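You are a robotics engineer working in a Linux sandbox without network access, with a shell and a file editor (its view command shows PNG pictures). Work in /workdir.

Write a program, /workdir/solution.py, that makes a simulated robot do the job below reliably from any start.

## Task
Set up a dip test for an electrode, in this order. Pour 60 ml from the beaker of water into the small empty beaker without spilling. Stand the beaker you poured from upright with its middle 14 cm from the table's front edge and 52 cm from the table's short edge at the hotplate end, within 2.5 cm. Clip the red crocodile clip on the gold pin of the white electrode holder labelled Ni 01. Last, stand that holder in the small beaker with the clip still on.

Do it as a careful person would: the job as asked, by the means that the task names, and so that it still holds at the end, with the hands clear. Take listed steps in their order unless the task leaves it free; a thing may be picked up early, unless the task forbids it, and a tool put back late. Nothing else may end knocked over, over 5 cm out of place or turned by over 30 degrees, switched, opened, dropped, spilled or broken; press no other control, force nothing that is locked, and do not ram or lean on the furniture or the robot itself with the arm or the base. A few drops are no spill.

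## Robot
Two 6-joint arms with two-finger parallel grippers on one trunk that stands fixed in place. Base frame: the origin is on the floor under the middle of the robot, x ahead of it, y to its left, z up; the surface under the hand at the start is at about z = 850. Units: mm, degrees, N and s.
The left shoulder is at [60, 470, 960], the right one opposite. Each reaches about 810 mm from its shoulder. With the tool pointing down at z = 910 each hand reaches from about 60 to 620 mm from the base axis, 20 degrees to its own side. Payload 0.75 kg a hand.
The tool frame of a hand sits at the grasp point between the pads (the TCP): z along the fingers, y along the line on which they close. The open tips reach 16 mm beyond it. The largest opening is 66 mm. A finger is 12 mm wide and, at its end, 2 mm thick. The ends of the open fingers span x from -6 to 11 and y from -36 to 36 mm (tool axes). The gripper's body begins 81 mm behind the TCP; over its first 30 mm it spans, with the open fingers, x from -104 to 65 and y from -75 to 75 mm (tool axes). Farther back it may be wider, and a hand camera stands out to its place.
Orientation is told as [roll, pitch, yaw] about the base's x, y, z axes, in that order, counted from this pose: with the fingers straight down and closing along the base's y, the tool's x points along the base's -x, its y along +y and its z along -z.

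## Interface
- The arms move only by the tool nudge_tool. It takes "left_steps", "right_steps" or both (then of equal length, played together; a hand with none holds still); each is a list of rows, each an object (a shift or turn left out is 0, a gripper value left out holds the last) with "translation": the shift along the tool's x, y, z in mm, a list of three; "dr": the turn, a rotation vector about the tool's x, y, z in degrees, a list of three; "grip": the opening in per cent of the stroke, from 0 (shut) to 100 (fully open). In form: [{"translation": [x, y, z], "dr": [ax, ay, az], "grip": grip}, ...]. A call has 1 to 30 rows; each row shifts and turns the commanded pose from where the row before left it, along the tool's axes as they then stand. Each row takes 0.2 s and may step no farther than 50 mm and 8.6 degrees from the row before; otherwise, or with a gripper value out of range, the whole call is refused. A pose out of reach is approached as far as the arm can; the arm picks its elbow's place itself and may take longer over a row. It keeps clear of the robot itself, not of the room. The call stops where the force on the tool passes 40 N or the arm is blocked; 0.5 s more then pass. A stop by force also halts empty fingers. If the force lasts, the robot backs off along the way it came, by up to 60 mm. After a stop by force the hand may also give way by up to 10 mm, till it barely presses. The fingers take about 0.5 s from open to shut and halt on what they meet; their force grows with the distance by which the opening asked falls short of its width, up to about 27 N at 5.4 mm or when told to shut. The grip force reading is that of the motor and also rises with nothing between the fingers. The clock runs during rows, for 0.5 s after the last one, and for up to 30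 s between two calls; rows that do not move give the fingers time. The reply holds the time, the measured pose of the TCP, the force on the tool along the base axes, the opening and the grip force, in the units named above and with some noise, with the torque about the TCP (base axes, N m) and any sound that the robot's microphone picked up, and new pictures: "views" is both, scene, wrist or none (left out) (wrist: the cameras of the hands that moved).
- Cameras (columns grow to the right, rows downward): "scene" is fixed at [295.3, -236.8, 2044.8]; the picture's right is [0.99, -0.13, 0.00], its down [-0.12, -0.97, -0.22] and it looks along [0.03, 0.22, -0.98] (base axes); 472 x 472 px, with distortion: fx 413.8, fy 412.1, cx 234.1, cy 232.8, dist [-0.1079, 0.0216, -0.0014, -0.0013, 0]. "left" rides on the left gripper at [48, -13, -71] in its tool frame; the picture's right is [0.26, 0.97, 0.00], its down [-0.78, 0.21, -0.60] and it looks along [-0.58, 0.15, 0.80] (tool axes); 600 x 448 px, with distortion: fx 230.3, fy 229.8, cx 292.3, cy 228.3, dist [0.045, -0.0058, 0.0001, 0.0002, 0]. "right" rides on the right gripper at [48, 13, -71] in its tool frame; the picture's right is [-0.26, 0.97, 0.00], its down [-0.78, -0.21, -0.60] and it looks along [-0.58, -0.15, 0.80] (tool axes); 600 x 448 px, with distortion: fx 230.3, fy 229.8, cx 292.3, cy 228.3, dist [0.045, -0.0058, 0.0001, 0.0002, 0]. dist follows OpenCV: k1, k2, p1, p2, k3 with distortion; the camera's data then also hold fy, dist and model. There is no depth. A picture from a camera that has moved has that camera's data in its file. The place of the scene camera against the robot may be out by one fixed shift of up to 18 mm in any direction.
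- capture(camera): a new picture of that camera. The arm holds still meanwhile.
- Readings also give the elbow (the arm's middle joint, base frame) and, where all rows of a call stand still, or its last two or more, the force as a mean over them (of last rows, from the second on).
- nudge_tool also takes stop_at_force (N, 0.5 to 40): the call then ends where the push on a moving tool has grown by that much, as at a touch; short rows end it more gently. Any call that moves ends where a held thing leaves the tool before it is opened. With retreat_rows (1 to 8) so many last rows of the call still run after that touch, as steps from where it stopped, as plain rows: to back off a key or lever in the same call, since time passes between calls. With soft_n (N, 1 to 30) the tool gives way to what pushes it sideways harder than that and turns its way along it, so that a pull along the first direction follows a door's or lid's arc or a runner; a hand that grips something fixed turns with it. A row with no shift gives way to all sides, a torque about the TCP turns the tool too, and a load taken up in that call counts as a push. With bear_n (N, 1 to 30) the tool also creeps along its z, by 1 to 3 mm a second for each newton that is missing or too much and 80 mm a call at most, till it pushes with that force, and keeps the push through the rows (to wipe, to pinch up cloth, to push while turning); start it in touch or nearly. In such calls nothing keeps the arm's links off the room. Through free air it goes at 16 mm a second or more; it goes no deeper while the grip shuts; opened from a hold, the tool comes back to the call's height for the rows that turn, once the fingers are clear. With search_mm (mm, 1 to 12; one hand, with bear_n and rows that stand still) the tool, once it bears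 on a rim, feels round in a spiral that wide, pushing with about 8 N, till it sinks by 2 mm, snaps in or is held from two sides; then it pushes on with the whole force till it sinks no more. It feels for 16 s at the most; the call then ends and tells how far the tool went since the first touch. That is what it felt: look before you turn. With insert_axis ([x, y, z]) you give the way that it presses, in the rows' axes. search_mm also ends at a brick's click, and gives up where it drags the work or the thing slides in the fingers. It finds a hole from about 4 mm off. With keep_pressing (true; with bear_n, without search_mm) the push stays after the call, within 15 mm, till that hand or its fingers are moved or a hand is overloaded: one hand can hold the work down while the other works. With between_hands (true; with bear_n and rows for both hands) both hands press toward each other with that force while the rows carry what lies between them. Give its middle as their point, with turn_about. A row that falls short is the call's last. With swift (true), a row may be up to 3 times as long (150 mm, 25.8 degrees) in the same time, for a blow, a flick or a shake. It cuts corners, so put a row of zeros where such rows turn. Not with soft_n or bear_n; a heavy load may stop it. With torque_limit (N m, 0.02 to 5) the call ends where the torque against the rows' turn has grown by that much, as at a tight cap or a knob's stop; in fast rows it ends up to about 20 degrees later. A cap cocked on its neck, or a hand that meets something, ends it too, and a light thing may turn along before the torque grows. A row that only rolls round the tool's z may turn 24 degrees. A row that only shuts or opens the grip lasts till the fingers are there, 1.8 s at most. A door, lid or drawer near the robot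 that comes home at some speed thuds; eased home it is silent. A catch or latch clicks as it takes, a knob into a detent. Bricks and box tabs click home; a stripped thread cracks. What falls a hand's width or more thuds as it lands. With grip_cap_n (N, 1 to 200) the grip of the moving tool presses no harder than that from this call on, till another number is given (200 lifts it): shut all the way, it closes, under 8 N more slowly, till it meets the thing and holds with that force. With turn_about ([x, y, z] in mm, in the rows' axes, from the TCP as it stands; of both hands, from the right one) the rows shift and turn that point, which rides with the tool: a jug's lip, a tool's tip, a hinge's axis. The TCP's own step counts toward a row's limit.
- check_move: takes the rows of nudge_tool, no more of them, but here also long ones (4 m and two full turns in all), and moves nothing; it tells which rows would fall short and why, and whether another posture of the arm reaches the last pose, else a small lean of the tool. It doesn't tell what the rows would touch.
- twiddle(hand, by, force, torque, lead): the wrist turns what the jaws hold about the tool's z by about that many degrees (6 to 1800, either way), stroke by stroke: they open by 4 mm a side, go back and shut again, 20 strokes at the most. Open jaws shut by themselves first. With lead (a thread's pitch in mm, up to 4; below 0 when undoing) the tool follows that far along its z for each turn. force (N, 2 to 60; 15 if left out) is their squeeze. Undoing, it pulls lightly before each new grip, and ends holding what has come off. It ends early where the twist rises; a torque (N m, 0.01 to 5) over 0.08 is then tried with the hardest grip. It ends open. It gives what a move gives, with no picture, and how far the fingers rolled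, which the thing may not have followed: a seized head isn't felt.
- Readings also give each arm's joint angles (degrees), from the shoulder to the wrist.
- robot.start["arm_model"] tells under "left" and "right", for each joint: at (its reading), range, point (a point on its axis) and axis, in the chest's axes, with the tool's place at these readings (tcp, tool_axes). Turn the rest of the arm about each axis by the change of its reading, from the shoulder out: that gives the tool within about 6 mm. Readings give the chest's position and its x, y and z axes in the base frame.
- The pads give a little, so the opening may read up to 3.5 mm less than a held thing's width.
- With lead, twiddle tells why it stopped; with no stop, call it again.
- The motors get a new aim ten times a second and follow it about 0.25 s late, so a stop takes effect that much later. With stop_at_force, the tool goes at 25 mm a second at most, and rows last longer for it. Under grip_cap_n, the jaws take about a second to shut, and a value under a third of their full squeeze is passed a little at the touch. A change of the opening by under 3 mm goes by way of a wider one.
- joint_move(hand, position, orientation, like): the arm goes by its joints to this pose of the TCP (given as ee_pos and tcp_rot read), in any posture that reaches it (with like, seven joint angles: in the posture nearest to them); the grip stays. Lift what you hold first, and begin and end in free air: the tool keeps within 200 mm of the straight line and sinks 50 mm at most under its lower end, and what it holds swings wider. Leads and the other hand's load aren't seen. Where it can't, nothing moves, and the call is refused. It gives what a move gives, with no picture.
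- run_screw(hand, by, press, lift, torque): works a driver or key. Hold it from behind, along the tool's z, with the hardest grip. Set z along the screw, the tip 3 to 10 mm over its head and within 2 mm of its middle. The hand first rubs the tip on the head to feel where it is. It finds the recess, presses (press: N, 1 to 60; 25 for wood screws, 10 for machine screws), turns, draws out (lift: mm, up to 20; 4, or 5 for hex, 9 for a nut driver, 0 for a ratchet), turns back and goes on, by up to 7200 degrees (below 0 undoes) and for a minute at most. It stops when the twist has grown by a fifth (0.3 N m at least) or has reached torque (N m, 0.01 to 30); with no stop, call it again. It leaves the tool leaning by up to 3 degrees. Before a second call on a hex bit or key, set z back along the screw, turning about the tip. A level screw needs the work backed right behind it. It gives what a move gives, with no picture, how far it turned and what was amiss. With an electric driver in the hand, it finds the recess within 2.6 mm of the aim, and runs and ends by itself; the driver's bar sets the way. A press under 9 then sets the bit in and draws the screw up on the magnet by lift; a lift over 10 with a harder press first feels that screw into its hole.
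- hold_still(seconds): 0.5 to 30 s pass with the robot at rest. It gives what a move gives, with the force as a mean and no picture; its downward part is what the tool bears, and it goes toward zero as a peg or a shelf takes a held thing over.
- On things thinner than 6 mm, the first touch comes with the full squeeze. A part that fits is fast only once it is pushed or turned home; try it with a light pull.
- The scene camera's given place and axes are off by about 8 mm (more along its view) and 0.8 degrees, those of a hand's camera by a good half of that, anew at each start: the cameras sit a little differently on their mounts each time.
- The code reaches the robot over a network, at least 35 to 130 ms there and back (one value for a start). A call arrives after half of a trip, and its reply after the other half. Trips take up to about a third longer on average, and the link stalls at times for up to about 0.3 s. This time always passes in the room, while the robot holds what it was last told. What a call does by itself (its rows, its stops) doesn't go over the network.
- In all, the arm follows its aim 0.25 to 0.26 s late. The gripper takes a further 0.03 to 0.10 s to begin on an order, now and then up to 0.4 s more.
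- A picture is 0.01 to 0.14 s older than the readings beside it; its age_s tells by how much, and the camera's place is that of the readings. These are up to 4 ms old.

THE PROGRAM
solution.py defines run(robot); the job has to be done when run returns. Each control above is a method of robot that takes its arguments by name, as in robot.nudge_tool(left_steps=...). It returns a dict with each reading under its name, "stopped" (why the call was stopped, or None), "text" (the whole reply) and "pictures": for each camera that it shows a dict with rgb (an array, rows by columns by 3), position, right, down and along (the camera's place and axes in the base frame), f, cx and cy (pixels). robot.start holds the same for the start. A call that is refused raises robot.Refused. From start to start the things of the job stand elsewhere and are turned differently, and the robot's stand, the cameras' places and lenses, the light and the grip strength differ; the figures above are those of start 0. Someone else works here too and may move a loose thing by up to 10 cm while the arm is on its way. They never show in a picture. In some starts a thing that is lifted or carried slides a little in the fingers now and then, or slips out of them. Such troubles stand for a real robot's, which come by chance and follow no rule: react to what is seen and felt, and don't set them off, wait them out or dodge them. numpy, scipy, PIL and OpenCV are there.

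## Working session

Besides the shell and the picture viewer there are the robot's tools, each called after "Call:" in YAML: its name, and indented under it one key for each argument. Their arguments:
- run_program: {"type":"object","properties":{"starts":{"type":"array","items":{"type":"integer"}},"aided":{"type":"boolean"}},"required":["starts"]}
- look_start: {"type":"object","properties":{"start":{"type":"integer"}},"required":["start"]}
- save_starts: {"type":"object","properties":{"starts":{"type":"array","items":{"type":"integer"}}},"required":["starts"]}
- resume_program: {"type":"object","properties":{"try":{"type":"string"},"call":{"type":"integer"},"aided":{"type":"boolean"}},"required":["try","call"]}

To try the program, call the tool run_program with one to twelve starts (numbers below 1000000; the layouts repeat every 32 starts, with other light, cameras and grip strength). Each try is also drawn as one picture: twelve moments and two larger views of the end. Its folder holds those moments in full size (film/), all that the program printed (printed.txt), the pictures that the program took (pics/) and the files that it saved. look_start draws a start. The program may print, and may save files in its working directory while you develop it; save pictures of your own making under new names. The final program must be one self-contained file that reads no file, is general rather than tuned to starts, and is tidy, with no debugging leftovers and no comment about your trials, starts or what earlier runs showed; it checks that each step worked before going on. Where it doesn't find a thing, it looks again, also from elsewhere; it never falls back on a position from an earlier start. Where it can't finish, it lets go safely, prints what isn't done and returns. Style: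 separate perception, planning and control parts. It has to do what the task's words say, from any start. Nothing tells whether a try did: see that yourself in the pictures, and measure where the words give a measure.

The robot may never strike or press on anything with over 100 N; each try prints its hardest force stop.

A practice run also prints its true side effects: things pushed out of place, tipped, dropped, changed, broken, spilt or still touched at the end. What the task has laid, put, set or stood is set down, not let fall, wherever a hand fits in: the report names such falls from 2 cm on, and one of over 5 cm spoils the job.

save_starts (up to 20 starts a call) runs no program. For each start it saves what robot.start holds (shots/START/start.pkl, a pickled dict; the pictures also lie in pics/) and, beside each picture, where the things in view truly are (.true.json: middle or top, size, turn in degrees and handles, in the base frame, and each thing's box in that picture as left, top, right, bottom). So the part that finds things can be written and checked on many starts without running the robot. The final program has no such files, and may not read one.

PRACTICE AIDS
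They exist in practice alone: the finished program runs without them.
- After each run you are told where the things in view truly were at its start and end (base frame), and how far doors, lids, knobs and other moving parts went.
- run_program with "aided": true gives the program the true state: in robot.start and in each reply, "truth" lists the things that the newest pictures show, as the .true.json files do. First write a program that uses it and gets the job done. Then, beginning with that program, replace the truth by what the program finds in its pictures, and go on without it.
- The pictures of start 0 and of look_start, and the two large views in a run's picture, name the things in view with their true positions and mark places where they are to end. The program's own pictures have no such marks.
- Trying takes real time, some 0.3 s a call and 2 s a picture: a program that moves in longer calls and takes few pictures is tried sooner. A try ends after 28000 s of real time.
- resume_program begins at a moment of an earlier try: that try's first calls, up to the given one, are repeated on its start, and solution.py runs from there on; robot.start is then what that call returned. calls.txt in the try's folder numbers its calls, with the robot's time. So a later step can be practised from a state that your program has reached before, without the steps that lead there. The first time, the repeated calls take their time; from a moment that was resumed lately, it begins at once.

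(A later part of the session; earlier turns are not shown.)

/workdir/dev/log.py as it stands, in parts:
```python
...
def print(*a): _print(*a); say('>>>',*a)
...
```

View /workdir/view/a.png

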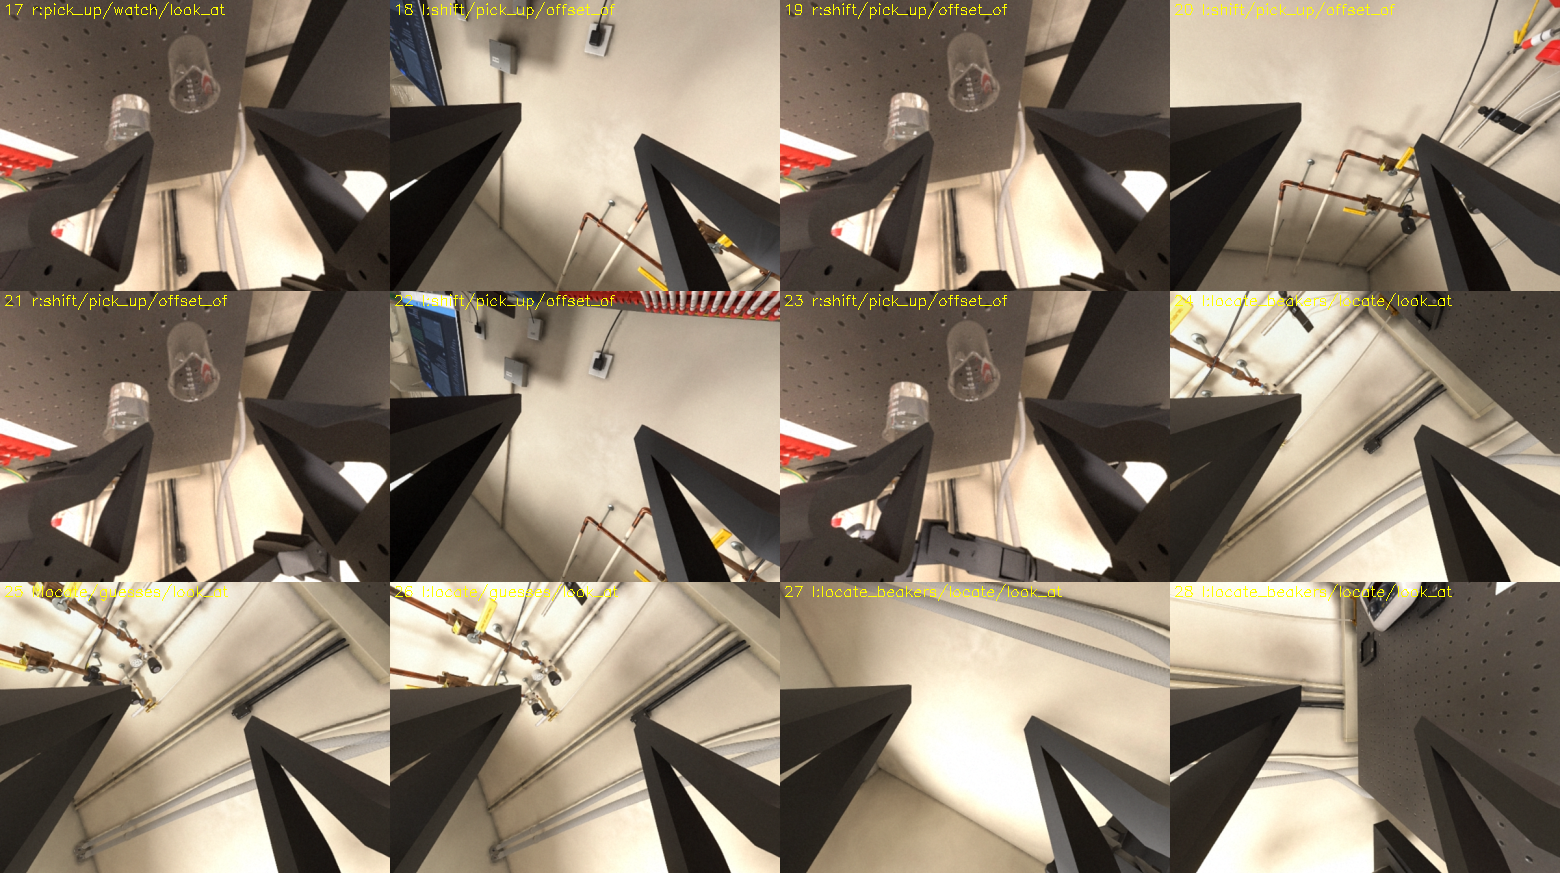

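```bash
cd /workdir && python - <<'EOF'
import pickle
R=pickle.load(open('/workdir/runs/027_start138/rec.pkl','rb'))
for i in (35,37,38,42): print(i,R[i][1]['text'][:700],'\n',{k:v for k,v in R[i][1].items() if k not in('text','truth','pictures') and not k.startswith(('right','chest'))})
print(R[0][1]['arm_model']['left']['range'])
EOF
grep -h -o "fell short.*\|short[^\n]*" /dev/null; python - <<'EOF'
import pickle,glob,re,collections
C=collections.Counter()
for f in sorted(glob.glob('/workdir/runs/02[057]*/rec.pkl')):
    R=pickle.load(open(f,'rb'))
    for i,(k,d) in enumerate(R):
        for l in d.get('text','').split('\n'):
            if not re.match(r'(t|left_[a-z_ ]*|right_[a-z_ ]*|chest [a-z]*|heard): ',l) and k!='capture' and k!='start': C[(f.split('/')[3],re.sub(r'[\d.]+','#',l)[:150])]+=1
for k,v in C.items(): print(v,k)
EOF
```

```text
35 t: 78.9
left_ee_pos: [429.4, 121.0, 1021.4]
left_tcp_rot: [-0.5, -20.2, -0.4]
left_wrist_force: [-14.4, 16.8, -8.3]
left_moment: [-0.41, -0.17, -0.09]
left_grip_width: 65.9
left_grasp_force: 0.1
left_joint angles: [49.1, 20.1, 0.0, 72.3, -15.2, 74.2, 50.9]
left_elbow: [163.9, 349.9, 1221.0]
right_ee_pos: [315.0, -390.6, 1070.7]
right_tcp_rot: [-1.9, -10.3, 22.7]
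right_wrist_force: [-2.5, 0.2, -0.1]
right_moment: [-0.07, 0.07, 0.0]
right_grip_width: 65.9
right_grasp_force: 0.1
right_joint angles: [18.1, -24.3, 0.0, 112.5, -1.1, 81.4, -4.4]
right_elbow: [-6.0, -491.1, 1258.0]
left joints allow a turn about the tool's z of: [220.0, -120.0]
chest position: [-0.0, 0.0, 960.0]
chest axes: [[1.0, 0 
 {'stopped': None, 't': 78.9, 'left_ee_pos': [429.4, 121.0, 1021.4], 'left_tcp_rot': [-0.5, -20.2, -0.4], 'left_wrist_force': [-14.4, 16.8, -8.3], 'left_moment': [-0.41, -0.17, -0.09], 'left_grip_width': 65.9, 'left_grasp_force': 0.1, 'left_joint angles': [49.1, 20.1, 0.0, 72.3, -15.2, 74.2, 50.9], 'left_elbow': [163.9, 349.9, 1221.0], "left joints allow a turn about the tool's z of": [220.0, -120.0]}
37 t: 96.8
left_ee_pos: [636.4, 85.7, 1129.2]
left_tcp_rot: [9.2, -82.2, -42.5]
left_wrist_force: [-10.3, 10.4, 7.3]
left_moment: [0.13, 0.22, 0.38]
left_grip_width: 65.9
left_grasp_force: 0.0
left_joint angles: [33.9, 28.9, 0.0, 68.4, -56.8, 0.8, 55.6]
left_elbow: [224.0, 360.1, 1194.1]
left hand out of reach, approached as far as the arm can: row 14 (row 14: the arm can't take that pose from this posture; short by 6.0 mm and 7.0 degrees)
right_ee_pos: [315.3, -390.5, 1070.5]
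right_tcp_rot: [-1.9, -10.3, 22.7]
right_wrist_force: [-0.7, 0.4, 0.0]
right_moment: [-0.03, -0.02, -0.02]
right_grip_width: 65.9
right_grasp_force: 0.1
right_joint angles: [18.1, -24.2, 0.0, 112.5, -1.0, 81.3, -4.4]
righ 
 {'stopped': None, 't': 96.8, 'left_ee_pos': [636.4, 85.7, 1129.2], 'left_tcp_rot': [9.2, -82.2, -42.5], 'left_wrist_force': [-10.3, 10.4, 7.3], 'left_moment': [0.13, 0.22, 0.38], 'left_grip_width': 65.9, 'left_grasp_force': 0.0, 'left_joint angles': [33.9, 28.9, 0.0, 68.4, -56.8, 0.8, 55.6], 'left_elbow': [224.0, 360.1, 1194.1], 'left hand out of reach, approached as far as the arm can': "row 14 (row 14: the arm can't take that pose from this posture; short by 6.0 mm and 7.0 degrees)", "left joints allow a turn about the tool's z of": [340.0, -350.0]}
38 t: 100.2
left_ee_pos: [637.0, 86.2, 1130.1]
left_tcp_rot: [10.2, -82.4, -43.4]
left_wrist_force: [-7.3, 9.1, 6.7]
left_moment: [0.17, 0.15, 0.3]
left_grip_width: 65.9
left_grasp_force: 0.2
left_joint angles: [33.8, 29.0, 0.0, 68.2, -57.1, 0.7, 55.7]
left_elbow: [224.0, 360.1, 1194.1]
right_ee_pos: [368.7, 19.6, 996.2]
right_tcp_rot: [-1.7, -28.1, 93.4]
right_wrist_force: [-14.1, -17.4, -5.4]
right_moment: [-0.28, 0.13, 0.09]
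right_grip_width: 65.9
right_grasp_force: 0.0
right_joint angles: [52.1, 30.1, 0.0, 63.3, 18.5, 64.9, -45.6]
right_elbow: [183.9, -310.9, 1189.9]
right joints allow a turn about the tool's z of: [220.0, -130.0]
chest position: [-0.0, 0.0, 960.0]
chest axes: [[1.0, 0.0, 0 
 {'stopped': None, 't': 100.2, 'left_ee_pos': [637.0, 86.2, 1130.1], 'left_tcp_rot': [10.2, -82.4, -43.4], 'left_wrist_force': [-7.3, 9.1, 6.7], 'left_moment': [0.17, 0.15, 0.3], 'left_grip_width': 65.9, 'left_grasp_force': 0.2, 'left_joint angles': [33.8, 29.0, 0.0, 68.2, -57.1, 0.7, 55.7], 'left_elbow': [224.0, 360.1, 1194.1]}
42 t: 103.5
left_ee_pos: [677.1, 178.5, 1227.6]
left_tcp_rot: [-92.6, -77.9, 107.0]
left_wrist_force: [-7.6, 8.3, -0.7]
left_moment: [0.08, -0.26, -0.33]
left_grip_width: 65.9
left_grasp_force: 0.0
left_joint angles: [38.9, 51.0, 0.0, 14.7, -73.5, 56.7, 73.0]
left_elbow: [270.9, 300.0, 1102.0]
left hand out of reach, approached as far as the arm can: row 7 (row 7: the arm is stretched; short by 11.0 mm and 4.0 degrees)
right_ee_pos: [369.0, 21.4, 997.0]
right_tcp_rot: [-1.9, -28.5, 93.5]
right_wrist_force: [-9.4, -12.2, -2.2]
right_moment: [-0.31, 0.16, 0.08]
right_grip_width: 65.9
right_grasp_force: 0.1
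right_joint angles: [52.1, 30.1, 0.0, 63.1, 18.8, 64.7, -45.8]
right_elbow: [183.9, -310.9, 
 {'stopped': None, 't': 103.5, 'left_ee_pos': [677.1, 178.5, 1227.6], 'left_tcp_rot': [-92.6, -77.9, 107.0], 'left_wrist_force': [-7.6, 8.3, -0.7], 'left_moment': [0.08, -0.26, -0.33], 'left_grip_width': 65.9, 'left_grasp_force': 0.0, 'left_joint angles': [38.9, 51.0, 0.0, 14.7, -73.5, 56.7, 73.0], 'left_elbow': [270.9, 300.0, 1102.0], 'left hand out of reach, approached as far as the arm can': 'row 7 (row 7: the arm is stretched; short by 11.0 mm and 4.0 degrees)', "left joints allow a turn about the tool's z of": [250.0, -100.0]}
[[-175.0, 175.0], [-104.0, 70.0], [0.0, 0.0], [2.0, 178.0], [-175.0, 175.0], [-105.0, 126.0], [-175.0, 175.0]]
134 ('020_start0', "right joints allow a turn about the tool's z of: [#, -#]")
50 ('020_start0', "left joints allow a turn about the tool's z of: [#, -#]")
136 ('020_start2', "right joints allow a turn about the tool's z of: [#, -#]")
51 ('020_start2', "left joints allow a turn about the tool's z of: [#, -#]")
167 ('020_start24', "right joints allow a turn about the tool's z of: [#, -#]")
94 ('020_start24', "left joints allow a turn about the tool's z of: [#, -#]")
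172 ('020_start9', "right joints allow a turn about the tool's z of: [#, -#]")
68 ('020_start9', "left joints allow a turn about the tool's z of: [#, -#]")
110 ('025_start100', "right joints allow a turn about the tool's z of: [#, -#]")
118 ('025_start100', "left joints allow a turn about the tool's z of: [#, -#]")
85 ('025_start102', "right joints allow a turn about the tool's z of: [#, -#]")
84 ('025_start102', "left joints allow a turn about the tool's z of: [#, -#]")
135 ('025_start102', 'stops so far: #, the hardest at # N')
1 ('025_start102', 'stopped in row # (left hand): the force on the tool passed its limit at # N (the readings are from after the stop); the commanded pose is now the meas')
85 ('025_start106', "right joints allow a turn about the tool's z of: [#, -#]")
86 ('025_start106', "left joints allow a turn about the tool's z of: [#, -#]")
96 ('025_start107', "right joints allow a turn about the tool's z of: [#, -#]")
92 ('025_start107', "left joints allow a turn about the tool's z of: [#, -#]")
144 ('025_start109', "right joints allow a turn about the tool's z of: [#, -#]")
135 ('025_start109', "left joints allow a turn about the tool's z of: [#, -#]")
120 ('025_start112', "right joints allow a turn about the tool's z of: [#, -#]")
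49 ('025_start112', "left joints allow a turn about the tool's z of: [#, -#]")
92 ('025_start115', "right joints allow a turn about the tool's z of: [#, -#]")
76 ('025_start115', "left joints allow a turn about the tool's z of: [#, -#]")
152 ('025_start116', "right joints allow a turn about the tool's z of: [#, -#]")
112 ('025_start116', "left joints allow a turn about the tool's z of: [#, -#]")
80 ('025_start119', "right joints allow a turn about the tool's z of: [#, -#]")
54 ('025_start119', "left joints allow a turn about the tool's z of: [#, -#]")
19 ('025_start127', "right joints allow a turn about the tool's z of: [#, -#]")
161 ('025_start127', "left joints allow a turn about the tool's z of: [#, -#]")
1 ('025_start127', "left joints allow a turn about the tool's z of: [#, #]")
6 ('025_start127', 'stops so far: #, the hardest at # N')
4 ('025_start127', 'stopped in row # (left hand): the force on the tool passed its limit at # N (the readings are from after the stop); the commanded pose is now the meas')
77 ('025_start96', "right joints allow a turn about the tool's z of: [#, -#]")
82 ('025_start96', "left joints allow a turn about the tool's z of: [#, -#]")
166 ('025_start97', "right joints allow a turn about the tool's z of: [#, -#]")
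80 ('025_start97', "left joints allow a turn about the tool's z of: [#, -#]")
116 ('027_start100', "right joints allow a turn about the tool's z of: [#, -#]")
52 ('027_start100', "left joints allow a turn about the tool's z of: [#, -#]")
89 ('027_start102', "right joints allow a turn about the tool's z of: [#, -#]")
63 ('027_start102', "left joints allow a turn about the tool's z of: [#, -#]")
134 ('027_start109', "right joints allow a turn about the tool's z of: [#, -#]")
95 ('027_start109', "left joints allow a turn about the tool's z of: [#, -#]")
100 ('027_start112', "right joints allow a turn about the tool's z of: [#, -#]")
59 ('027_start112', "left joints allow a turn about the tool's z of: [#, -#]")
91 ('027_start116', "right joints allow a turn about the tool's z of: [#, -#]")
62 ('027_start116', "left joints allow a turn about the tool's z of: [#, -#]")
83 ('027_start127', "right joints allow a turn about the tool's z of: [#, -#]")
53 ('027_start127', "left joints allow a turn about the tool's z of: [#, -#]")
13 ('027_start138', "right joints allow a turn about the tool's z of: [#, -#]")
100 ('027_start138', "left joints allow a turn about the tool's z of: [#, -#]")
2 ('027_start138', "left hand out of reach, approached as far as the arm can: row # (row #: the arm can't take that pose from this posture; short by # mm and # degrees)")
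10 ('027_start138', 'left hand out of reach, approached as far as the arm can: row # (row #: the arm is stretched; short by # mm and # degrees)')
1 ('027_start138', 'left hand out of reach, approached as far as the arm can: row # (row #: joint #, # at its end (# is at the shoulder); short by # mm and # degrees)')
11 ('027_start138', "left joints allow a turn about the tool's z of: [#, #]")
12 ('027_start138', 'left hand out of reach, approached as far as the arm can: row # (row #: joint # at its end (# is at the shoulder); short by # mm and # degrees)')
2 ('027_start138', 'the left wrist leant on something, up to # N')
68 ('027_start138', 'stops so far: #, the hardest at # N')
4 ('027_start138', 'stopped in row # (left hand): the force on the tool passed its limit at # N (the readings are from after the stop); the commanded pose is now the meas')
2 ('027_start138', "left hand out of reach, approached as far as the arm can: row # (row #: the arm would meet the robot's body; short by # mm and # degrees)")
86 ('027_start143', "right joints allow a turn about the tool's z of: [#, -#]")
89 ('027_start143', "left joints allow a turn about the tool's z of: [#, -#]")
87 ('027_start151', "right joints allow a turn about the tool's z of: [#, -#]")
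62 ('027_start151', "left joints allow a turn about the tool's z of: [#, -#]")
222 ('027_start152', "right joints allow a turn about the tool's z of: [#, -#]")
130 ('027_start152', "left joints allow a turn about the tool's z of: [#, -#]")
76 ('027_start96', "right joints allow a turn about the tool's z of: [#, -#]")
80 ('027_start96', "left joints allow a turn about the tool's z of: [#, -#]")
87 ('027_start97', "right joints allow a turn about the tool's z of: [#, -#]")
82 ('027_start97', "left joints allow a turn about the tool's z of: [#, -#]")
```

```bash
cd /workdir && sed -n '/located right electrode/,$p' runs/027_start152/log.txt | grep -v "refit.*small_stays" | cut -c1-220 | head -90
```

```text
[208] located right electrode holder 0.42 err [-0.8 -0.2  0.4] tilt 88.0/88 az 0/-90.0 
[210]   clip on pin 0.3s 0.07 [-11.6  -1.9   1.8]
[212]   refit attempt/clip_on/locate v67 holes 148 0.36 by [-1.2 -0.1] err [-0.8 -0.1  0.5] tilt 90.0/90 az 89/0.0
[212] located right red clip 0.36 err [-0.8 -0.1  0.5] tilt 90.0/90 az 89/0.0 
[217]   refit clip_on/pick_up/seen_again v70 holes 105 0.36 by [-0.1 -0.3] err [-0.7 -0.3  0.5] tilt 90.0/90 az 90/0.0
[219]   refit clip_on/pick_up/seen_again v71 holes 70 0.38 by [ 0.1 -0.1] err [-0.7 -0.4  0.5] tilt 90.0/90 az 89/0.0
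[221]   refit clip_on/pick_up/seen_again v72 holes 44 0.37 by [ 0.2 -0. ] err [-0.6 -0.4  0.5] tilt 90.0/90 az 89/0.0
[230] grasped red clip 21.3 [-26.2   4.4  16. ]
[232]   refit push_on/aim_clip/seen_again v73 holes 35 0.36 by [ 0.4 -0.4] err [-0.3 -1.1  0.4] tilt 88.0/88 az -1/-90.0
[232]   aim clip (12.0, 6.0) v73 err [-0.2  0.4 -0.3] tilt 87.9/88 az -3/-93.0 holder err [-0.3 -1.1  0.4] tilt 88.0/88 az -1/-90.0
[241] >>> Could not clip the red clip on the holder's pin: the clip has slipped in the fingers.
[252]   refit clip_on/locate_holder/locate v76 holes 120 0.42 by [-0.5  0.3] err [-0.9 -0.3  0.4] tilt 88.0/88 az 0/-90.0
[252] located right electrode holder 0.42 err [-0.9 -0.3  0.4] tilt 88.0/88 az 0/-90.0 
[254]   clip on pin 0.3s 0.10 [-10.9   1.6   3.4]
[256]   refit attempt/clip_on/locate v78 holes 108 0.35 by [ 0.1 -3.6] err [ 0.5 -0.2 -1.5] tilt 90.0/90 az -6/-97.0
[256] located right red clip 0.35 err [ 0.5 -0.2 -1.5] tilt 90.0/90 az -6/-97.0 
[261]   refit clip_on/pick_up/seen_again v81 holes 134 0.40 by [0.2 0. ] err [ 0.6 -0.4 -1.5] tilt 90.0/90 az -5/-97.0
[263]   refit clip_on/pick_up/seen_again v82 holes 78 0.39 by [ 0.1 -0.1] err [ 0.7 -0.6 -1.5] tilt 90.0/90 az -5/-97.0
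[265]   refit clip_on/pick_up/seen_again v83 holes 41 0.37 by [-0.  -0.2] err [ 0.7 -0.7 -1.5] tilt 90.0/90 az -5/-97.0
[268] grasped red clip 21.3 [-27.2   6.7  16. ]
[270]   refit push_on/aim_clip/seen_again v84 holes 35 0.37 by [ 0.4 -0.5] err [-0.4 -1.   0.4] tilt 88.0/88 az -0/-90.0
[270]   aim clip (12.0, 6.0) v84 err [ 1.2 -0.1 -0.7] tilt 87.9/88 az 0/-90.0 holder err [-0.4 -1.   0.4] tilt 88.0/88 az -0/-90.0
[278]   refit push_on/aim_clip/seen_again v85 holes 32 0.34 by [ 1.1 -0.4] err [ 0.7 -1.3  0.4] tilt 88.0/88 az -0/-90.0
[278]   aim clip (2.5, 2.5) v85 err [ 1.1 -0.3 -1.1] tilt 88.0/88 az -0/-90.0 holder err [ 0.7 -1.3  0.4] tilt 88.0/88 az -0/-90.0
[287]   refit push_on/aim_clip/seen_again v86 holes 30 0.32 by [-0.7  0.2] err [-0.  -1.1  0.4] tilt 88.0/88 az -0/-90.0
[287]   aim clip (2.0, 2.0) v86 err [ 0.5  0.3 -0.6] tilt 87.9/88 az 0/-91.0 holder err [-0.  -1.1  0.4] tilt 88.0/88 az -0/-90.0
[301]   refit push_on/aim_clip/seen_again v87 holes 29 0.32 by [13.6  2. ] err [-2.4 -1.1  0.4] tilt 88.0/88 az -0/-89.0
[301]   aim clip (12.0, 15.0) v87 err [ 1.3  0.2 -0.9] tilt 88.1/88 az 0/-90.0 holder err [-2.4 -1.1  0.4] tilt 88.0/88 az -0/-89.0
[311]   refit push_on/aim_clip/seen_again v88 holes 28 0.34 by [0.8 0.2] err [-1.7 -1.   0.4] tilt 88.0/88 az -0/-89.0
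[311]   aim clip (2.5, 2.5) v88 err [ 0.9  0.4 -1.6] tilt 88.0/88 az -0/-91.0 holder err [-1.7 -1.   0.4] tilt 88.0/88 az -0/-89.0
[321]   refit push_on/aim_clip/seen_again v89 holes 28 0.33 by [0.5 0.1] err [-1.2 -0.8  0.4] tilt 88.0/88 az -0/-89.0
[321]   aim clip (2.0, 2.0) v89 err [ 1.3  0.1 -0.8] tilt 87.7/88 az -0/-91.0 holder err [-1.2 -0.8  0.4] tilt 88.0/88 az -0/-89.0
[335]   refit push_on/aim_clip/seen_again v90 holes 27 0.33 by [10.2 -0.3] err [-1.9 -1.2  0.4] tilt 88.0/88 az -0/-90.0
[335]   aim clip (12.0, 15.0) v90 err [ 0.6 -0.2 -1.5] tilt 87.9/88 az -0/-91.0 holder err [-1.9 -1.2  0.4] tilt 88.0/88 az -0/-90.0
[345]   refit push_on/aim_clip/seen_again v91 holes 25 0.34 by [0.8 0. ] err [-1.2 -1.2  0.4] tilt 88.0/88 az -0/-90.0
[345]   aim clip (2.5, 2.5) v91 err [ 1.  -0.6 -1.3] tilt 88.0/88 az 0/-91.0 holder err [-1.2 -1.2  0.4] tilt 88.0/88 az -0/-90.0
[355]   refit push_on/aim_clip/seen_again v92 holes 25 0.34 by [0. 0.] err [-1.2 -1.3  0.4] tilt 88.0/88 az -0/-90.0
[355]   aim clip (2.0, 2.0) v92 err [ 1.   0.  -0.6] tilt 87.9/88 az -0/-91.0 holder err [-1.2 -1.3  0.4] tilt 88.0/88 az -0/-90.0
[360] >>> Could not clip the red clip on the holder's pin: the clip doesn't take on the pin.
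[371]   refit clip_on/locate_holder/locate v94 holes 122 0.41 by [ 8.2 -0.4] err [-1.  -0.3  0.4] tilt 88.0/88 az 0/-89.0
[371] located right electrode holder 0.41 err [-1.  -0.3  0.4] tilt 88.0/88 az 0/-89.0 
[373]   clip on pin 0.3s 0.07 [-17.5   3.6   2.9]
[375]   refit attempt/clip_on/locate v96 holes 98 0.35 by [0.3 2.1] err [-0.   0.6 -1.5] tilt 90.0/90 az 1/-89.0
[375] located right red clip 0.35 err [-0.   0.6 -1.5] tilt 90.0/90 az 1/-89.0 
[380]   refit clip_on/pick_up/seen_again v99 holes 131 0.38 by [0.1 0. ] err [ 0.2  0.1 -1.5] tilt 90.0/90 az 2/-89.0
[382]   refit clip_on/pick_up/seen_again v100 holes 76 0.39 by [ 0.  -0.1] err [ 0.2  0.  -1.5] tilt 90.0/90 az 2/-89.0
[384]   refit clip_on/pick_up/seen_again v101 holes 36 0.37 by [ 0.3 -0.3] err [ 0.5 -0.1 -1.5] tilt 90.0/90 az 2/-89.0
[393] grasped red clip 18.3 [-27.1   5.4  18. ]
[395]   refit push_on/aim_clip/seen_again v102 holes 36 0.34 by [-0.3 -0.1] err [-1.3 -0.6  0.4] tilt 88.0/88 az -0/-89.0
[395]   aim clip (12.0, 6.0) v102 err [ 0.8 -0.4 -1.7] tilt 88.1/88 az -16/-107.0 holder err [-1.3 -0.6  0.4] tilt 88.0/88 az -0/-89.0
[402]   refit push_on/aim_clip/seen_again v103 holes 27 0.35 by [ 0.  -0.2] err [-1.3 -0.9  0.4] tilt 88.0/88 az -0/-89.0
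[402]   aim clip (2.5, 2.5) v103 err [ 0.7 -0.3 -1.4] tilt 87.9/88 az -0/-91.0 holder err [-1.3 -0.9  0.4] tilt 88.0/88 az -0/-89.0
[406]   refit push_on/aim_clip/seen_again v104 holes 28 0.34 by [0.2 0. ] err [-1.1 -0.9  0.4] tilt 88.0/88 az -0/-89.0
[406]   aim clip (2.0, 2.0) v104 err [ 0.7 -0.2 -0.9] tilt 88.2/88 az 0/-90.0 holder err [-1.1 -0.9  0.4] tilt 88.0/88 az -0/-89.0
[414] >>>   !! 414 None snap ['heard: snap']
[421]   refit clip_on/locate_holder/locate v105 holes 148 0.42 by [ 0.7 -0. ] err [-0.4 -0.5 -0.6] tilt 88.0/88 az -1/-90.0
[421] located right electrode holder 0.42 err [-0.4 -0.5 -0.6] tilt 88.0/88 az -1/-90.0 
[423]   clip on pin 0.3s 0.39 [-15.2  -0.4  -0.8]
[430]   refit dip/pick_up/seen_again v110 holes 141 0.37 by [-1.1 -0.2] err [-1.5 -0.3 -0.6] tilt 88.0/88 az -1/-90.0
[432]   refit dip/pick_up/seen_again v111 holes 73 0.37 by [ 0.5 -0.1] err [-1.  -0.4 -0.6] tilt 88.0/88 az -0/-90.0
[434]   refit dip/pick_up/seen_again v112 holes 41 0.36 by [ 0.4 -0. ] err [-0.6 -0.5 -0.6] tilt 88.0/88 az -1/-90.0
[444] grasped electrode holder 12.6 [ 3.3  0.6 10.9]
[445] plan_dip 0.1s [85, 16]
[450]   hold attempt/dip/carry_to_beaker v114 holes [46, 149] 0.22 err [-0.2 -2.2 -0.1] tilt 16.2/17 az 83/-163.0 
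[466]   in beaker 1.5s 0.22 err [ 0.  -0.3  0.6] tilt 30.5/30 az 97/-158.0
[466]   clip on pin 0.6s 0.29 [-14.1   0.    0.7]
[469]   refit attempt/stand/locate v117 holes 231 0.42 by [0.7 0.2] err [0.3 0.1 0. ] tilt 0.0/0 az -150/-151.0
[471]   spout -150 lead 0.055
[473]   spout -150 lead 0.080
[473]   water beaker of water v119 88.0 tilt 0
[473]   refit stand/locate/examine v119 holes 145 0.44 by [-0.3 -0.5] err [-0.  -0.4  0. ] tilt 0.0/0 az -150/-151.0
[473] located left beaker of water 0.36 err [0.3 0.1 0. ] tilt 0.0/0 az -150/-151.0 ml 88.0
[475] >>> The dip test is set up.
[475] >>> calls 475 views 120
```

```bash
cd /workdir && ls && wc -l parts/* && cat build.sh && cat dev/ed.py && ls dev runs | head -150
```

```text
__pycache__
build.sh
dev
old
parts
pics
runs
shots
solution.py
start0
view
    34 parts/00_head.py
   209 parts/10_geometry.py
   236 parts/20_view.py
    87 parts/25_fit.py
   157 parts/30_things.py
   138 parts/35_small.py
   121 parts/50_plan.py
   359 parts/55_moves.py
   240 parts/60_arm.py
   193 parts/70_bench.py
   207 parts/75_water.py
   199 parts/77_electrode.py
    48 parts/80_run.py
  2228 total
#!/bin/bash
cd /workdir
if [ "$1" = final ]; then cat parts/*.py > solution.py; else cat parts/*.py dev/dev_common.py dev/log.py $@ > solution.py; fi
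python -m py_compile solution.py && wc -l solution.py
def sub(f,a,b,n=1):
    s=open('/workdir/parts/'+f).read(); assert s.count(a)>=1,(f,a); assert n==0 or s.count(a)==n,(f,a,s.count(a)); open('/workdir/parts/'+f,'w').write(s.replace(a,b))
def between(f,a,b,new):
    s=open('/workdir/parts/'+f).read(); i=s.index(a); j=len(s) if b is None else s.index(b,i+1); open('/workdir/parts/'+f,'w').write(s[:i]+new+s[j:])
dev:
cal.pkl
crop.py
dev_common.py
e1.py
e10.py
e11.py
e12.py
e13.py
e14.py
e15.py
e2.py
e3.py
e4.py
e5.py
e6.py
e7.py
e8.py
e9.py
ed.py
holdset.pkl
holdset.py
kin.py
last.sh
layouts.py
lib0.py
log.py
ls.py
mkset.py
mont.py
moves.py
pud.py
rd.py
spots.py
sv.py
t1.py
t10.py
t11.py
t12.py
t13.py
t14.py
t15.py
t16.py
t17.py
t18.py
t19.py
t2.py
t20.py
t21.py
t22.py
t23.py
t24.py
t25.py
t26.py
t27.py
t28.py
t3.py
t4.py
t5.py
t6.py
t7.py
t8.py
t9.py
util.py
vis.py
x1.py

runs:
002_start1
004_start0
005_start0
005_start3
006_start0
006_start3
007_start0
008_start0
009_start0
010_start0
011_start0
011_start1
011_start21
011_start30
011_start7
012_start9
013_start9
014_start9
015_start9
016_start2
016_start6
017_start1
017_start10
017_start14
017_start20
017_start23
017_start26
017_start28
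017_start3
017_start31
017_start4
017_start5
017_start8
018_start0
018_start2
018_start24
019_start2
019_start34
020_start0
020_start2
020_start24
020_start9
021_start9
022_start9
023_start9
024_start9
025_start100
025_start102
025_start106
025_start107
025_start109
025_start112
025_start115
025_start116
025_start119
025_start127
025_start96
025_start97
026_start119
027_start100
027_start102
027_start109
027_start112
027_start116
027_start127
027_start138
027_start143
027_start151
027_start152
027_start96
027_start97
028_start127
029_start127
030_start127
```

```bash
cd /workdir && cat parts/00_head.py parts/10_geometry.py parts/60_arm.py
```

```text
"""Set up a dip test for an electrode with two arms.

The left hand pours the water and stands the beaker at its place; the right hand
watches the water level, clips the lead on the holder and stands the holder in
the small beaker. The arms' readings are only roughly true, so each hand is
calibrated against the table's hole lattice and against its own fingertips.

Lengths are in mm and angles in degrees. Places are told in the table frame: the
base frame, shifted by less than a hole pitch so that the holes lie on its lattice.
"""
import math
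from contextlib import suppress
from dataclasses import dataclass, replace
from functools import cached_property

import cv2
import numpy as np
from scipy import ndimage
from scipy.optimize import least_squares
from scipy.spatial import ConvexHull, cKDTree
from scipy.spatial.transform import Rotation

TABLE_Z = 850.0
HOLE_PITCH = 25.0
BARE_DEPTH = 470.0
EQUIPMENT_HEIGHT = 200.0
STROKE = 66.0
UP = np.array([0.0, 0.0, 1.0])
TOOL_DOWN = np.diag([-1.0, 1.0, -1.0])


class Failure(Exception):
    """A step of the job could not be done."""


# ================================================================= geometry

def rotation(vector):
    """Rotation matrix of a rotation vector in degrees."""
    return cv2.Rodrigues(np.radians(np.asarray(vector, float)))[0]


def rotation_vector(matrix):
    return Rotation.from_matrix(matrix).as_rotvec(degrees=True)


def from_rpy(rpy):
    return Rotation.from_euler("xyz", rpy, degrees=True).as_matrix() @ TOOL_DOWN


def to_rpy(matrix):
    return Rotation.from_matrix(matrix @ TOOL_DOWN).as_euler("xyz", degrees=True)


def norm(vector):
    return float(np.linalg.norm(vector))


def unit(vector):
    return np.asarray(vector, float) / norm(vector)


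def heading(azimuth):
    """Level unit vector at this angle from the x axis."""
    return np.array([math.cos(math.radians(azimuth)), math.sin(math.radians(azimuth)), 0.0])


def azimuth_of(vector):
    return math.degrees(math.atan2(vector[1], vector[0]))


def wrap(angle):
    return (angle + 180.0) % 360.0 - 180.0


def at_height(point, height):
    """The point this high above the table, over the given one."""
    return np.array([point[0], point[1], TABLE_Z + height])


def tool_rotation(azimuth, lean=0.0):
    """Fingers down, then leaning this far toward the azimuth; they close across it."""
    return rotation([0, 0, azimuth]) @ rotation([0, -lean, 0]) @ TOOL_DOWN


@dataclass
class Pose:
    pos: np.ndarray
    rot: np.ndarray

    def apply(self, points):
        return np.asarray(points, float) @ self.rot.T + self.pos

    def local(self, points):
        return (np.asarray(points, float) - self.pos) @ self.rot

    def __matmul__(self, other):
        return Pose(self.apply(other.pos), self.rot @ other.rot)

    def inverse(self):
        return Pose(-self.pos @ self.rot, self.rot.T)

    def shifted(self, shift):
        return Pose(self.pos + shift, self.rot)

    def turned(self, vector, about):
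        turn = rotation(vector)
        return Pose(about + turn @ (self.pos - about), turn @ self.rot)

    def toward(self, other, share):
        turn = rotation_vector(other.rot @ self.rot.T)
        return Pose(self.pos + share * (other.pos - self.pos), rotation(share * turn) @ self.rot)

    def gap(self, other):
        """Distance and angle to another pose."""
        return norm(other.pos - self.pos), norm(rotation_vector(other.rot @ self.rot.T))


def whole_steps(shift):
    """The step of the hole lattice that is nearest to a shift."""
    return np.append(np.round(np.asarray(shift)[:2] / HOLE_PITCH) * HOLE_PITCH, 0.0)


class Chain:
    """Kinematics of one arm as its motors read it, in the base frame."""

    def __init__(self, start, side):
        model = start["arm_model"][side]
        self.used = [i for i, axis in enumerate(model["axis"]) if norm(axis) > 0.5]
        self.range = np.array(model["range"])[self.used]
        _, shoulder, elbow, _, wrist, _ = np.array(model["point"])[self.used]
        sense = round(model["axis"][0][2])
        swing, rise = np.array(model["at"])[self.used[:2]] * [sense, 1]
        self.upper = rotation([0, -rise, 0]) @ rotation([0, 0, -swing]) @ (elbow - shoulder) * [1, 0, 1]
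        self.forearm, self.hand = norm(wrist - elbow), norm(model["tcp"] - wrist)
        self.shoulder = shoulder + start["chest position"]
        self.senses = np.array([sense, 1, 1, sense, 1, sense])

    def links(self, q):
        """The tool's pose, and a point and the axis of each joint."""
        axes = np.eye(3)[[2, 1, 1, 2, 1, 2]] * self.senses[:, None]
        points = np.array([0 * UP, 0 * UP, self.upper, self.forearm * UP, 0 * UP, 0 * UP])
        rot, point = np.eye(3), self.shoulder
        for i, angle in enumerate(q):
            turn = rotation(axes[i] * angle)
            point = points[i] = point + rot @ points[i]
            axes[i], rot = rot @ axes[i], rot @ turn
        return Pose(point + self.hand * rot[:, 2], rot), points, axes

    def forward(self, q):
        return self.links(q)[0]

    def inverse(self, pose):
        """The postures, elbow up, that give this pose: one for each bend of the wrist."""
        wrist = pose.pos - self.hand * pose.rot[:, 2] - self.shoulder
        span, upper = norm(wrist), norm(self.upper)
        if not 60 < span < upper + self.forearm:
            return []
        line = math.degrees(math.acos(wrist[2] / span))
        below = math.degrees(math.acos((span ** 2 + upper ** 2 - self.forearm ** 2) / (2 * span * upper)))
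        beyond = math.degrees(math.acos((span ** 2 + self.forearm ** 2 - upper ** 2) / (2 * span * self.forearm)))
        swing, rise = azimuth_of(wrist), line - below - azimuth_of(self.upper[::-2])
        rest = rotation([0, -line - beyond, 0]) @ rotation([0, 0, -swing]) @ pose.rot
        bend = math.degrees(math.acos(np.clip(rest[2, 2], -1, 1)))
        return [self.senses * [swing, rise, line + beyond - rise, azimuth_of(way * rest[:, 2]),
                               way * bend, azimuth_of(way * rest[2] * [-1, 1, 1])] for way in (1, -1)]

    def room(self, q):
        """How far the posture stays within the joints' ranges."""
        return min((q - self.range[:, 0]).min(), (self.range[:, 1] - q).min())


def nearest(postures, q):
    return min(postures, key=lambda posture: abs(posture - q).sum(), default=None)


class Calibration:
    """How a hand truly lies for given readings: joint offsets, camera mount and table shift."""

    SPREAD = np.array([0.7, 0.5, 0.6, 2.2, 1.4, 2.6, 5, 5, 5, 0.3, 0.3, 0.3, 6, 6, 4])

    def __init__(self, chain, mount):
        self.chain, self.nominal_mount = chain, mount
        self.values, self.expected, self.spread = np.zeros(15), np.zeros(15), self.SPREAD.copy()
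        self.sightings = []
        self.base_shift, self.leftover = np.zeros(3), np.zeros(6)

    def mount(self, values=None):
        values = self.values if values is None else values
        return Pose(self.nominal_mount.pos + values[6:9], rotation(values[9:12]) @ self.nominal_mount.rot)

    def modelled(self, q, values):
        return self.chain.forward(q + values[:6]).shifted(values[12:])

    def tool(self, q):
        """The tool's true pose at these readings."""
        pose = self.modelled(q, self.values)
        return Pose(pose.pos + self.leftover[:3], rotation(self.leftover[3:]) @ pose.rot)

    def postures(self, pose):
        """The joint readings at which the tool truly has this pose."""
        plain = Pose(pose.pos - self.leftover[:3] - self.values[12:], rotation(-self.leftover[3:]) @ pose.rot)
        postures = [q - self.values[:6] for q in self.chain.inverse(plain)]
        return [q for q in postures if self.chain.room(q) > 1]

    def misfit(self, q, camera, values):
        seen, modelled = camera @ self.mount(values).inverse(), self.modelled(q, values)
        return np.concatenate([seen.pos - modelled.pos, rotation_vector(seen.rot @ modelled.rot.T)])

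    def begin(self, mount_shift, sightings):
        """Fit readings to camera poses that are each known only up to whole lattice steps.

        The TCP lies near where it is read, which settles the steps. Returns the settled poses."""
        self.values[6:9], self.spread[6:9] = mount_shift, 0.1
        offsets = np.array([self.misfit(q, camera, self.values)[:3] for q, camera in sightings])
        phase = np.angle(np.exp(2j * np.pi * offsets[:, :2] / HOLE_PITCH).sum(0))
        shift = np.append(phase * HOLE_PITCH / (2 * np.pi), 0.0)
        self.sightings = [(q, camera.shifted(whole_steps(shift - offset))) for (q, camera), offset in zip(sightings, offsets)]
        self.values[12:] = self.base_shift = shift
        self.expected = self.values.copy()
        self.refit()
        return [camera for _, camera in self.sightings]

    def add(self, q, camera, lasting=True):
        """Take in a true camera pose; with a load in the hand it only corrects the present posture."""
        if lasting:
            self.sightings = self.sightings[:8] + self.sightings[8:][-7:] + [(q, camera)]
            self.refit()
        self.leftover = self.misfit(q, camera, self.values)

    def shift_table(self, shift):
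        self.values[12:] += shift
        self.expected[12:] += shift
        self.base_shift = self.base_shift + shift
        self.sightings = [(q, camera.shifted(shift)) for q, camera in self.sightings]

    def refit(self):
        def residuals(values):
            misfits = np.array([self.misfit(q, camera, values) for q, camera in self.sightings])
            return np.concatenate([(misfits / [0.7, 0.7, 0.9, 0.15, 0.15, 0.15]).ravel(),
                                   (values - self.expected) / self.spread])

        self.values = least_squares(residuals, self.values, x_scale=self.spread, max_nfev=4).x


# ================================================================== control

class Stopped(Failure):
    """The robot ended a move early."""


class Hidden(Failure):
    """A hand has no place from which to see something."""


class Arm:
    """One arm: moves its tool along true poses, making up for the joints' play and sag."""

    ROW_TIME = 0.2
    PLAY = np.array([[-0.25, 0.25], [0.2, 2.3], [-0.1, 0.8], [-0.35, 0.35], [-0.35, 0.4], [-0.3, 0.3]])

    def __init__(self, robot, side):
        self.robot, self.side = robot, side
        self.chain = Chain(robot.start, side)
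        self.take(robot.start)
        self.first_snapshot = self.q, View(robot.start["pictures"][side])
        self.calibration = Calibration(self.chain, self.reading.inverse() @ self.first_snapshot[1].pose)
        self.play = self.PLAY.copy()
        self.command = self.aim = None
        self.load = self.held = self.widths = None
        self.heard = ""

    # ---- readings

    def order(self, control, **arguments):
        """Call one of the robot's controls and take in its readings."""
        try:
            self.take(control(**arguments))
        except self.robot.Refused as refusal:
            raise Failure(f"the robot refused an order for its {self.side} arm ({refusal})") from refusal

    def take(self, reply):
        self.reply = reply
        self.reading = Pose(np.array(reply[self.side + "_ee_pos"]), from_rpy(reply[self.side + "_tcp_rot"]))
        self.q = self.joints_behind(self.reading)
        self.opening = reply[self.side + "_grip_width"]
        self.force = np.array(reply[self.side + "_wrist_force"])

    def joints_behind(self, reading):
        """The joint readings, refined by the finer reading of the tool's pose."""
        told = np.array(self.reply[self.side + "_joint angles"])[self.chain.used]
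        tool, points, axes = self.chain.links(told)
        jac = np.vstack([np.radians(np.cross(axes, tool.pos - points)).T, 2 * axes.T, np.eye(6)])
        miss = np.concatenate([reading.pos - tool.pos, 2 * rotation_vector(reading.rot @ tool.rot.T), np.zeros(6)])
        return told + np.linalg.lstsq(jac, miss, rcond=None)[0]

    @property
    def pose(self):
        return self.calibration.tool(self.q)

    def outside(self, opening=None):
        """Points on the hand and on what it carries, in the tool frame."""
        hand = hand_points(self.opening if opening is None else opening)
        return hand if self.load is None else np.vstack([hand, self.held.apply(self.load.surface())])

    def snapshot(self):
        """The joint readings and a picture of the hand's camera."""
        return self.q, View(self.robot.capture(camera=self.side)["pictures"][self.side])

    def calibrate(self, snapshots):
        """Calibrate from pictures of the table taken with open fingers. Returns those that could be placed."""
        nominal = self.calibration.nominal_mount
        shift = camera_shift_on_mount([view for _, view in snapshots], nominal)
        sightings, views = [], []
        for q, view in snapshots:
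            view.pose = view.pose.shifted(self.chain.forward(q).rot @ shift)
            view.free = clear_of_fingers(view, nominal.shifted(shift), STROKE)
            camera, view.holes = pose_over_lattice(view)
            if camera is not None:
                sightings.append((q, camera))
                views.append(view)
        if len(views) < 3:
            raise Failure(f"the {self.side} camera doesn't show the table's holes")
        for view, camera in zip(views, self.calibration.begin(shift, sightings)):
            view.pose = camera
        return views

    def look(self):
        """A picture of the hand's camera, placed truly in the table frame; it also corrects the tool's pose."""
        _, view = self.snapshot()
        view.pose = self.pose @ self.calibration.mount()
        view.free = clear_of_fingers(view, self.calibration.mount(), self.opening)
        camera, view.holes = pose_over_lattice(view)
        if camera is not None:
            view.pose = camera
            self.calibration.add(self.q, camera, lasting=self.load is None)
        return view

    # ---- motion

    def take_command(self):
        """Command the posture that the arm has, so that later rows start from a known pose."""
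        self.aim = self.q - self.play.mean(1)
        self.command = self.chain.forward(self.aim)
        like = np.zeros(7)
        like[self.chain.used] = self.aim
        self.order(self.robot.joint_move, hand=self.side, position=self.command.pos.tolist(),
                   orientation=to_rpy(self.command.rot).tolist(), like=like.tolist())

    def aims_for(self, postures):
        """Joint aims that drag the joints through these postures, and which way each joint last went."""
        held, aim, pushed = self.q, self.aim, np.zeros(6)
        aims = []
        for q in postures:
            way = np.sign(q - held) * (abs(q - held) > [0.03, 0.04, 0.05, 0.12, 0.12, 0.2])
            aim = np.where(way > 0, q - self.play[:, 0], np.where(way < 0, q - self.play[:, 1], aim))
            held, pushed = np.where(way != 0, q, held), np.where(way != 0, way, pushed)
            aims.append(aim)
        return aims, pushed

    def learn_play(self, pushed):
        """Move the ends of each joint's dead band toward the lag that it now shows."""
        lag = self.q - self.aim
        if abs(lag - self.play.mean(1)).max() > 4:
            return
        for joint, (low, high) in enumerate(self.play):
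            if lag[joint] < low - 0.3 or lag[joint] > high + 0.3:
                self.play[joint] += 0.6 * (lag[joint] - np.clip(lag[joint], low, high))
            if pushed[joint]:
                end = 0 if pushed[joint] > 0 else 1
                self.play[joint, end] += 0.5 * (lag[joint] - self.play[joint, end])
        self.play.sort(axis=1)

    def send(self, commands, grip=None, **options):
        """Play these commanded poses, one a row."""
        rows = []
        for command in commands:
            distance, angle = self.command.gap(command)
            count = max(1, math.ceil(distance / 48), math.ceil(angle / 8.4))
            start = self.command
            for index in range(count):
                step = start.toward(command, (index + 1) / count)
                change = self.command.inverse() @ step
                rows.append({"translation": change.pos.tolist(), "dr": rotation_vector(change.rot).tolist()})
                self.command = step
        if grip is not None:
            rows[0]["grip"] = float(np.clip(100 * grip / STROKE, 0, 100))
        for first in range(0, len(rows), 30):
            self.order(self.robot.nudge_tool, **{self.side + "_steps": rows[first:first + 30]}, **options)
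            self.heard += str(self.reply.get("heard") or "")
            if self.reply["stopped"]:
                reason = self.reply["stopped"]
                if "now the measured one" in reason:
                    self.command, self.aim = self.reading, self.q
                else:
                    self.take_command()
                raise Stopped(f"the {self.side} arm was {reason}")

    def follow(self, postures, **options):
        """Take the arm through these postures, one a row."""
        aims, pushed = self.aims_for(postures)
        self.send([self.chain.forward(aim) for aim in aims], **options)
        self.aim = nearest(self.chain.inverse(self.command), self.q)
        self.learn_play(pushed)

    def trace(self, poses, **options):
        """Take the tool through these true poses, one a row."""
        postures = [self.q]
        for pose in poses:
            postures.append(nearest(self.calibration.postures(pose), postures[-1]))
            if postures[-1] is None:
                raise Failure(f"the {self.side} arm can't reach {pose.pos.round()}")
        self.follow(postures[1:], **options)

    def paced(self, durations):
        """For each row, the leg of the way and how far along it, starting and ending gently."""
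        times = np.cumsum([0, *np.maximum(durations, 1e-3)])
        count = math.ceil(1.3 * times[-1] / self.ROW_TIME)
        shares = np.arange(1, count + 1) / count
        places = np.interp((shares - 0.3 * np.sin(2 * np.pi * shares) / (2 * np.pi)) * times[-1], times, np.arange(len(times)))
        legs = np.minimum(places.astype(int), len(durations) - 1)
        return zip(legs, places - legs)

    def move(self, *poses, speed=120.0, turn_speed=30.0, **options):
        """Go in straight lines through these poses."""
        stops = [self.pose, *poses]
        durations = [max(distance / speed, angle / turn_speed) for distance, angle in map(Pose.gap, stops, stops[1:])]
        self.trace([stops[leg].toward(stops[leg + 1], share) for leg, share in self.paced(durations)], **options)

    def swing(self, postures, speed=220.0, turn_speed=40.0):
        """Go by the joints through these postures."""
        stops = [self.q, *postures]
        durations = []
        for start, end in zip(stops, stops[1:]):
            poses = [self.chain.forward(q) for q in np.linspace(start, end, 6)]
            distance, angle = 5 * np.max(list(map(Pose.gap, poses, poses[1:])), axis=0)
            durations.append(max(distance / speed, angle / turn_speed, abs(end - start).max() / 60))
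        self.follow([stops[leg] + share * (stops[leg + 1] - stops[leg]) for leg, share in self.paced(durations)])

    def settle(self, pose, within=1.0, angle=1.0, tries=6):
        """Correct the tool's pose until it is this near."""
        for _ in range(tries):
            distance, turn = self.pose.gap(pose)
            if distance < within and turn < angle:
                break
            self.trace([pose])

    def touch_down(self, depth):
        """Go straight down in short steps until the tool no longer follows, by this depth at most; then ease off."""
        start, play = self.pose, self.play.copy()
        for down in np.arange(4.0, depth, 4.0):
            before = self.pose.pos[2]
            self.trace([start.shifted(-down * UP)])
            self.play = play.copy()
            if before - self.pose.pos[2] < 1.0 and self.pose.pos[2] - start.pos[2] + down > 5.5:
                break
        self.aim = self.q - self.play.mean(1)
        self.send([self.chain.forward(self.aim)])

    def grip(self, opening, **options):
        self.send([self.command], grip=opening, **options)

    def wait(self, seconds):
        self.order(self.robot.hold_still, seconds=seconds)

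    def grasp(self, kind, pose, widths):
        """Shut the fingers on a thing at this pose and check by their opening that they have it."""
        opening = self.opening
        self.grip(0)
        self.grip(0)
        if not widths[0] < self.opening < widths[1]:
            self.release(opening)
            raise Failure(f"the {self.side} hand missed the {kind.name}")
        self.load, self.held, self.widths = kind, self.pose.inverse() @ pose, widths

    def holds(self):
        return self.load is not None and self.widths[0] < self.opening < self.widths[1]

    def release(self, *openings):
        self.load = self.held = None
        for opening in openings:
            self.grip(opening)
        self.grip(openings[-1])
```

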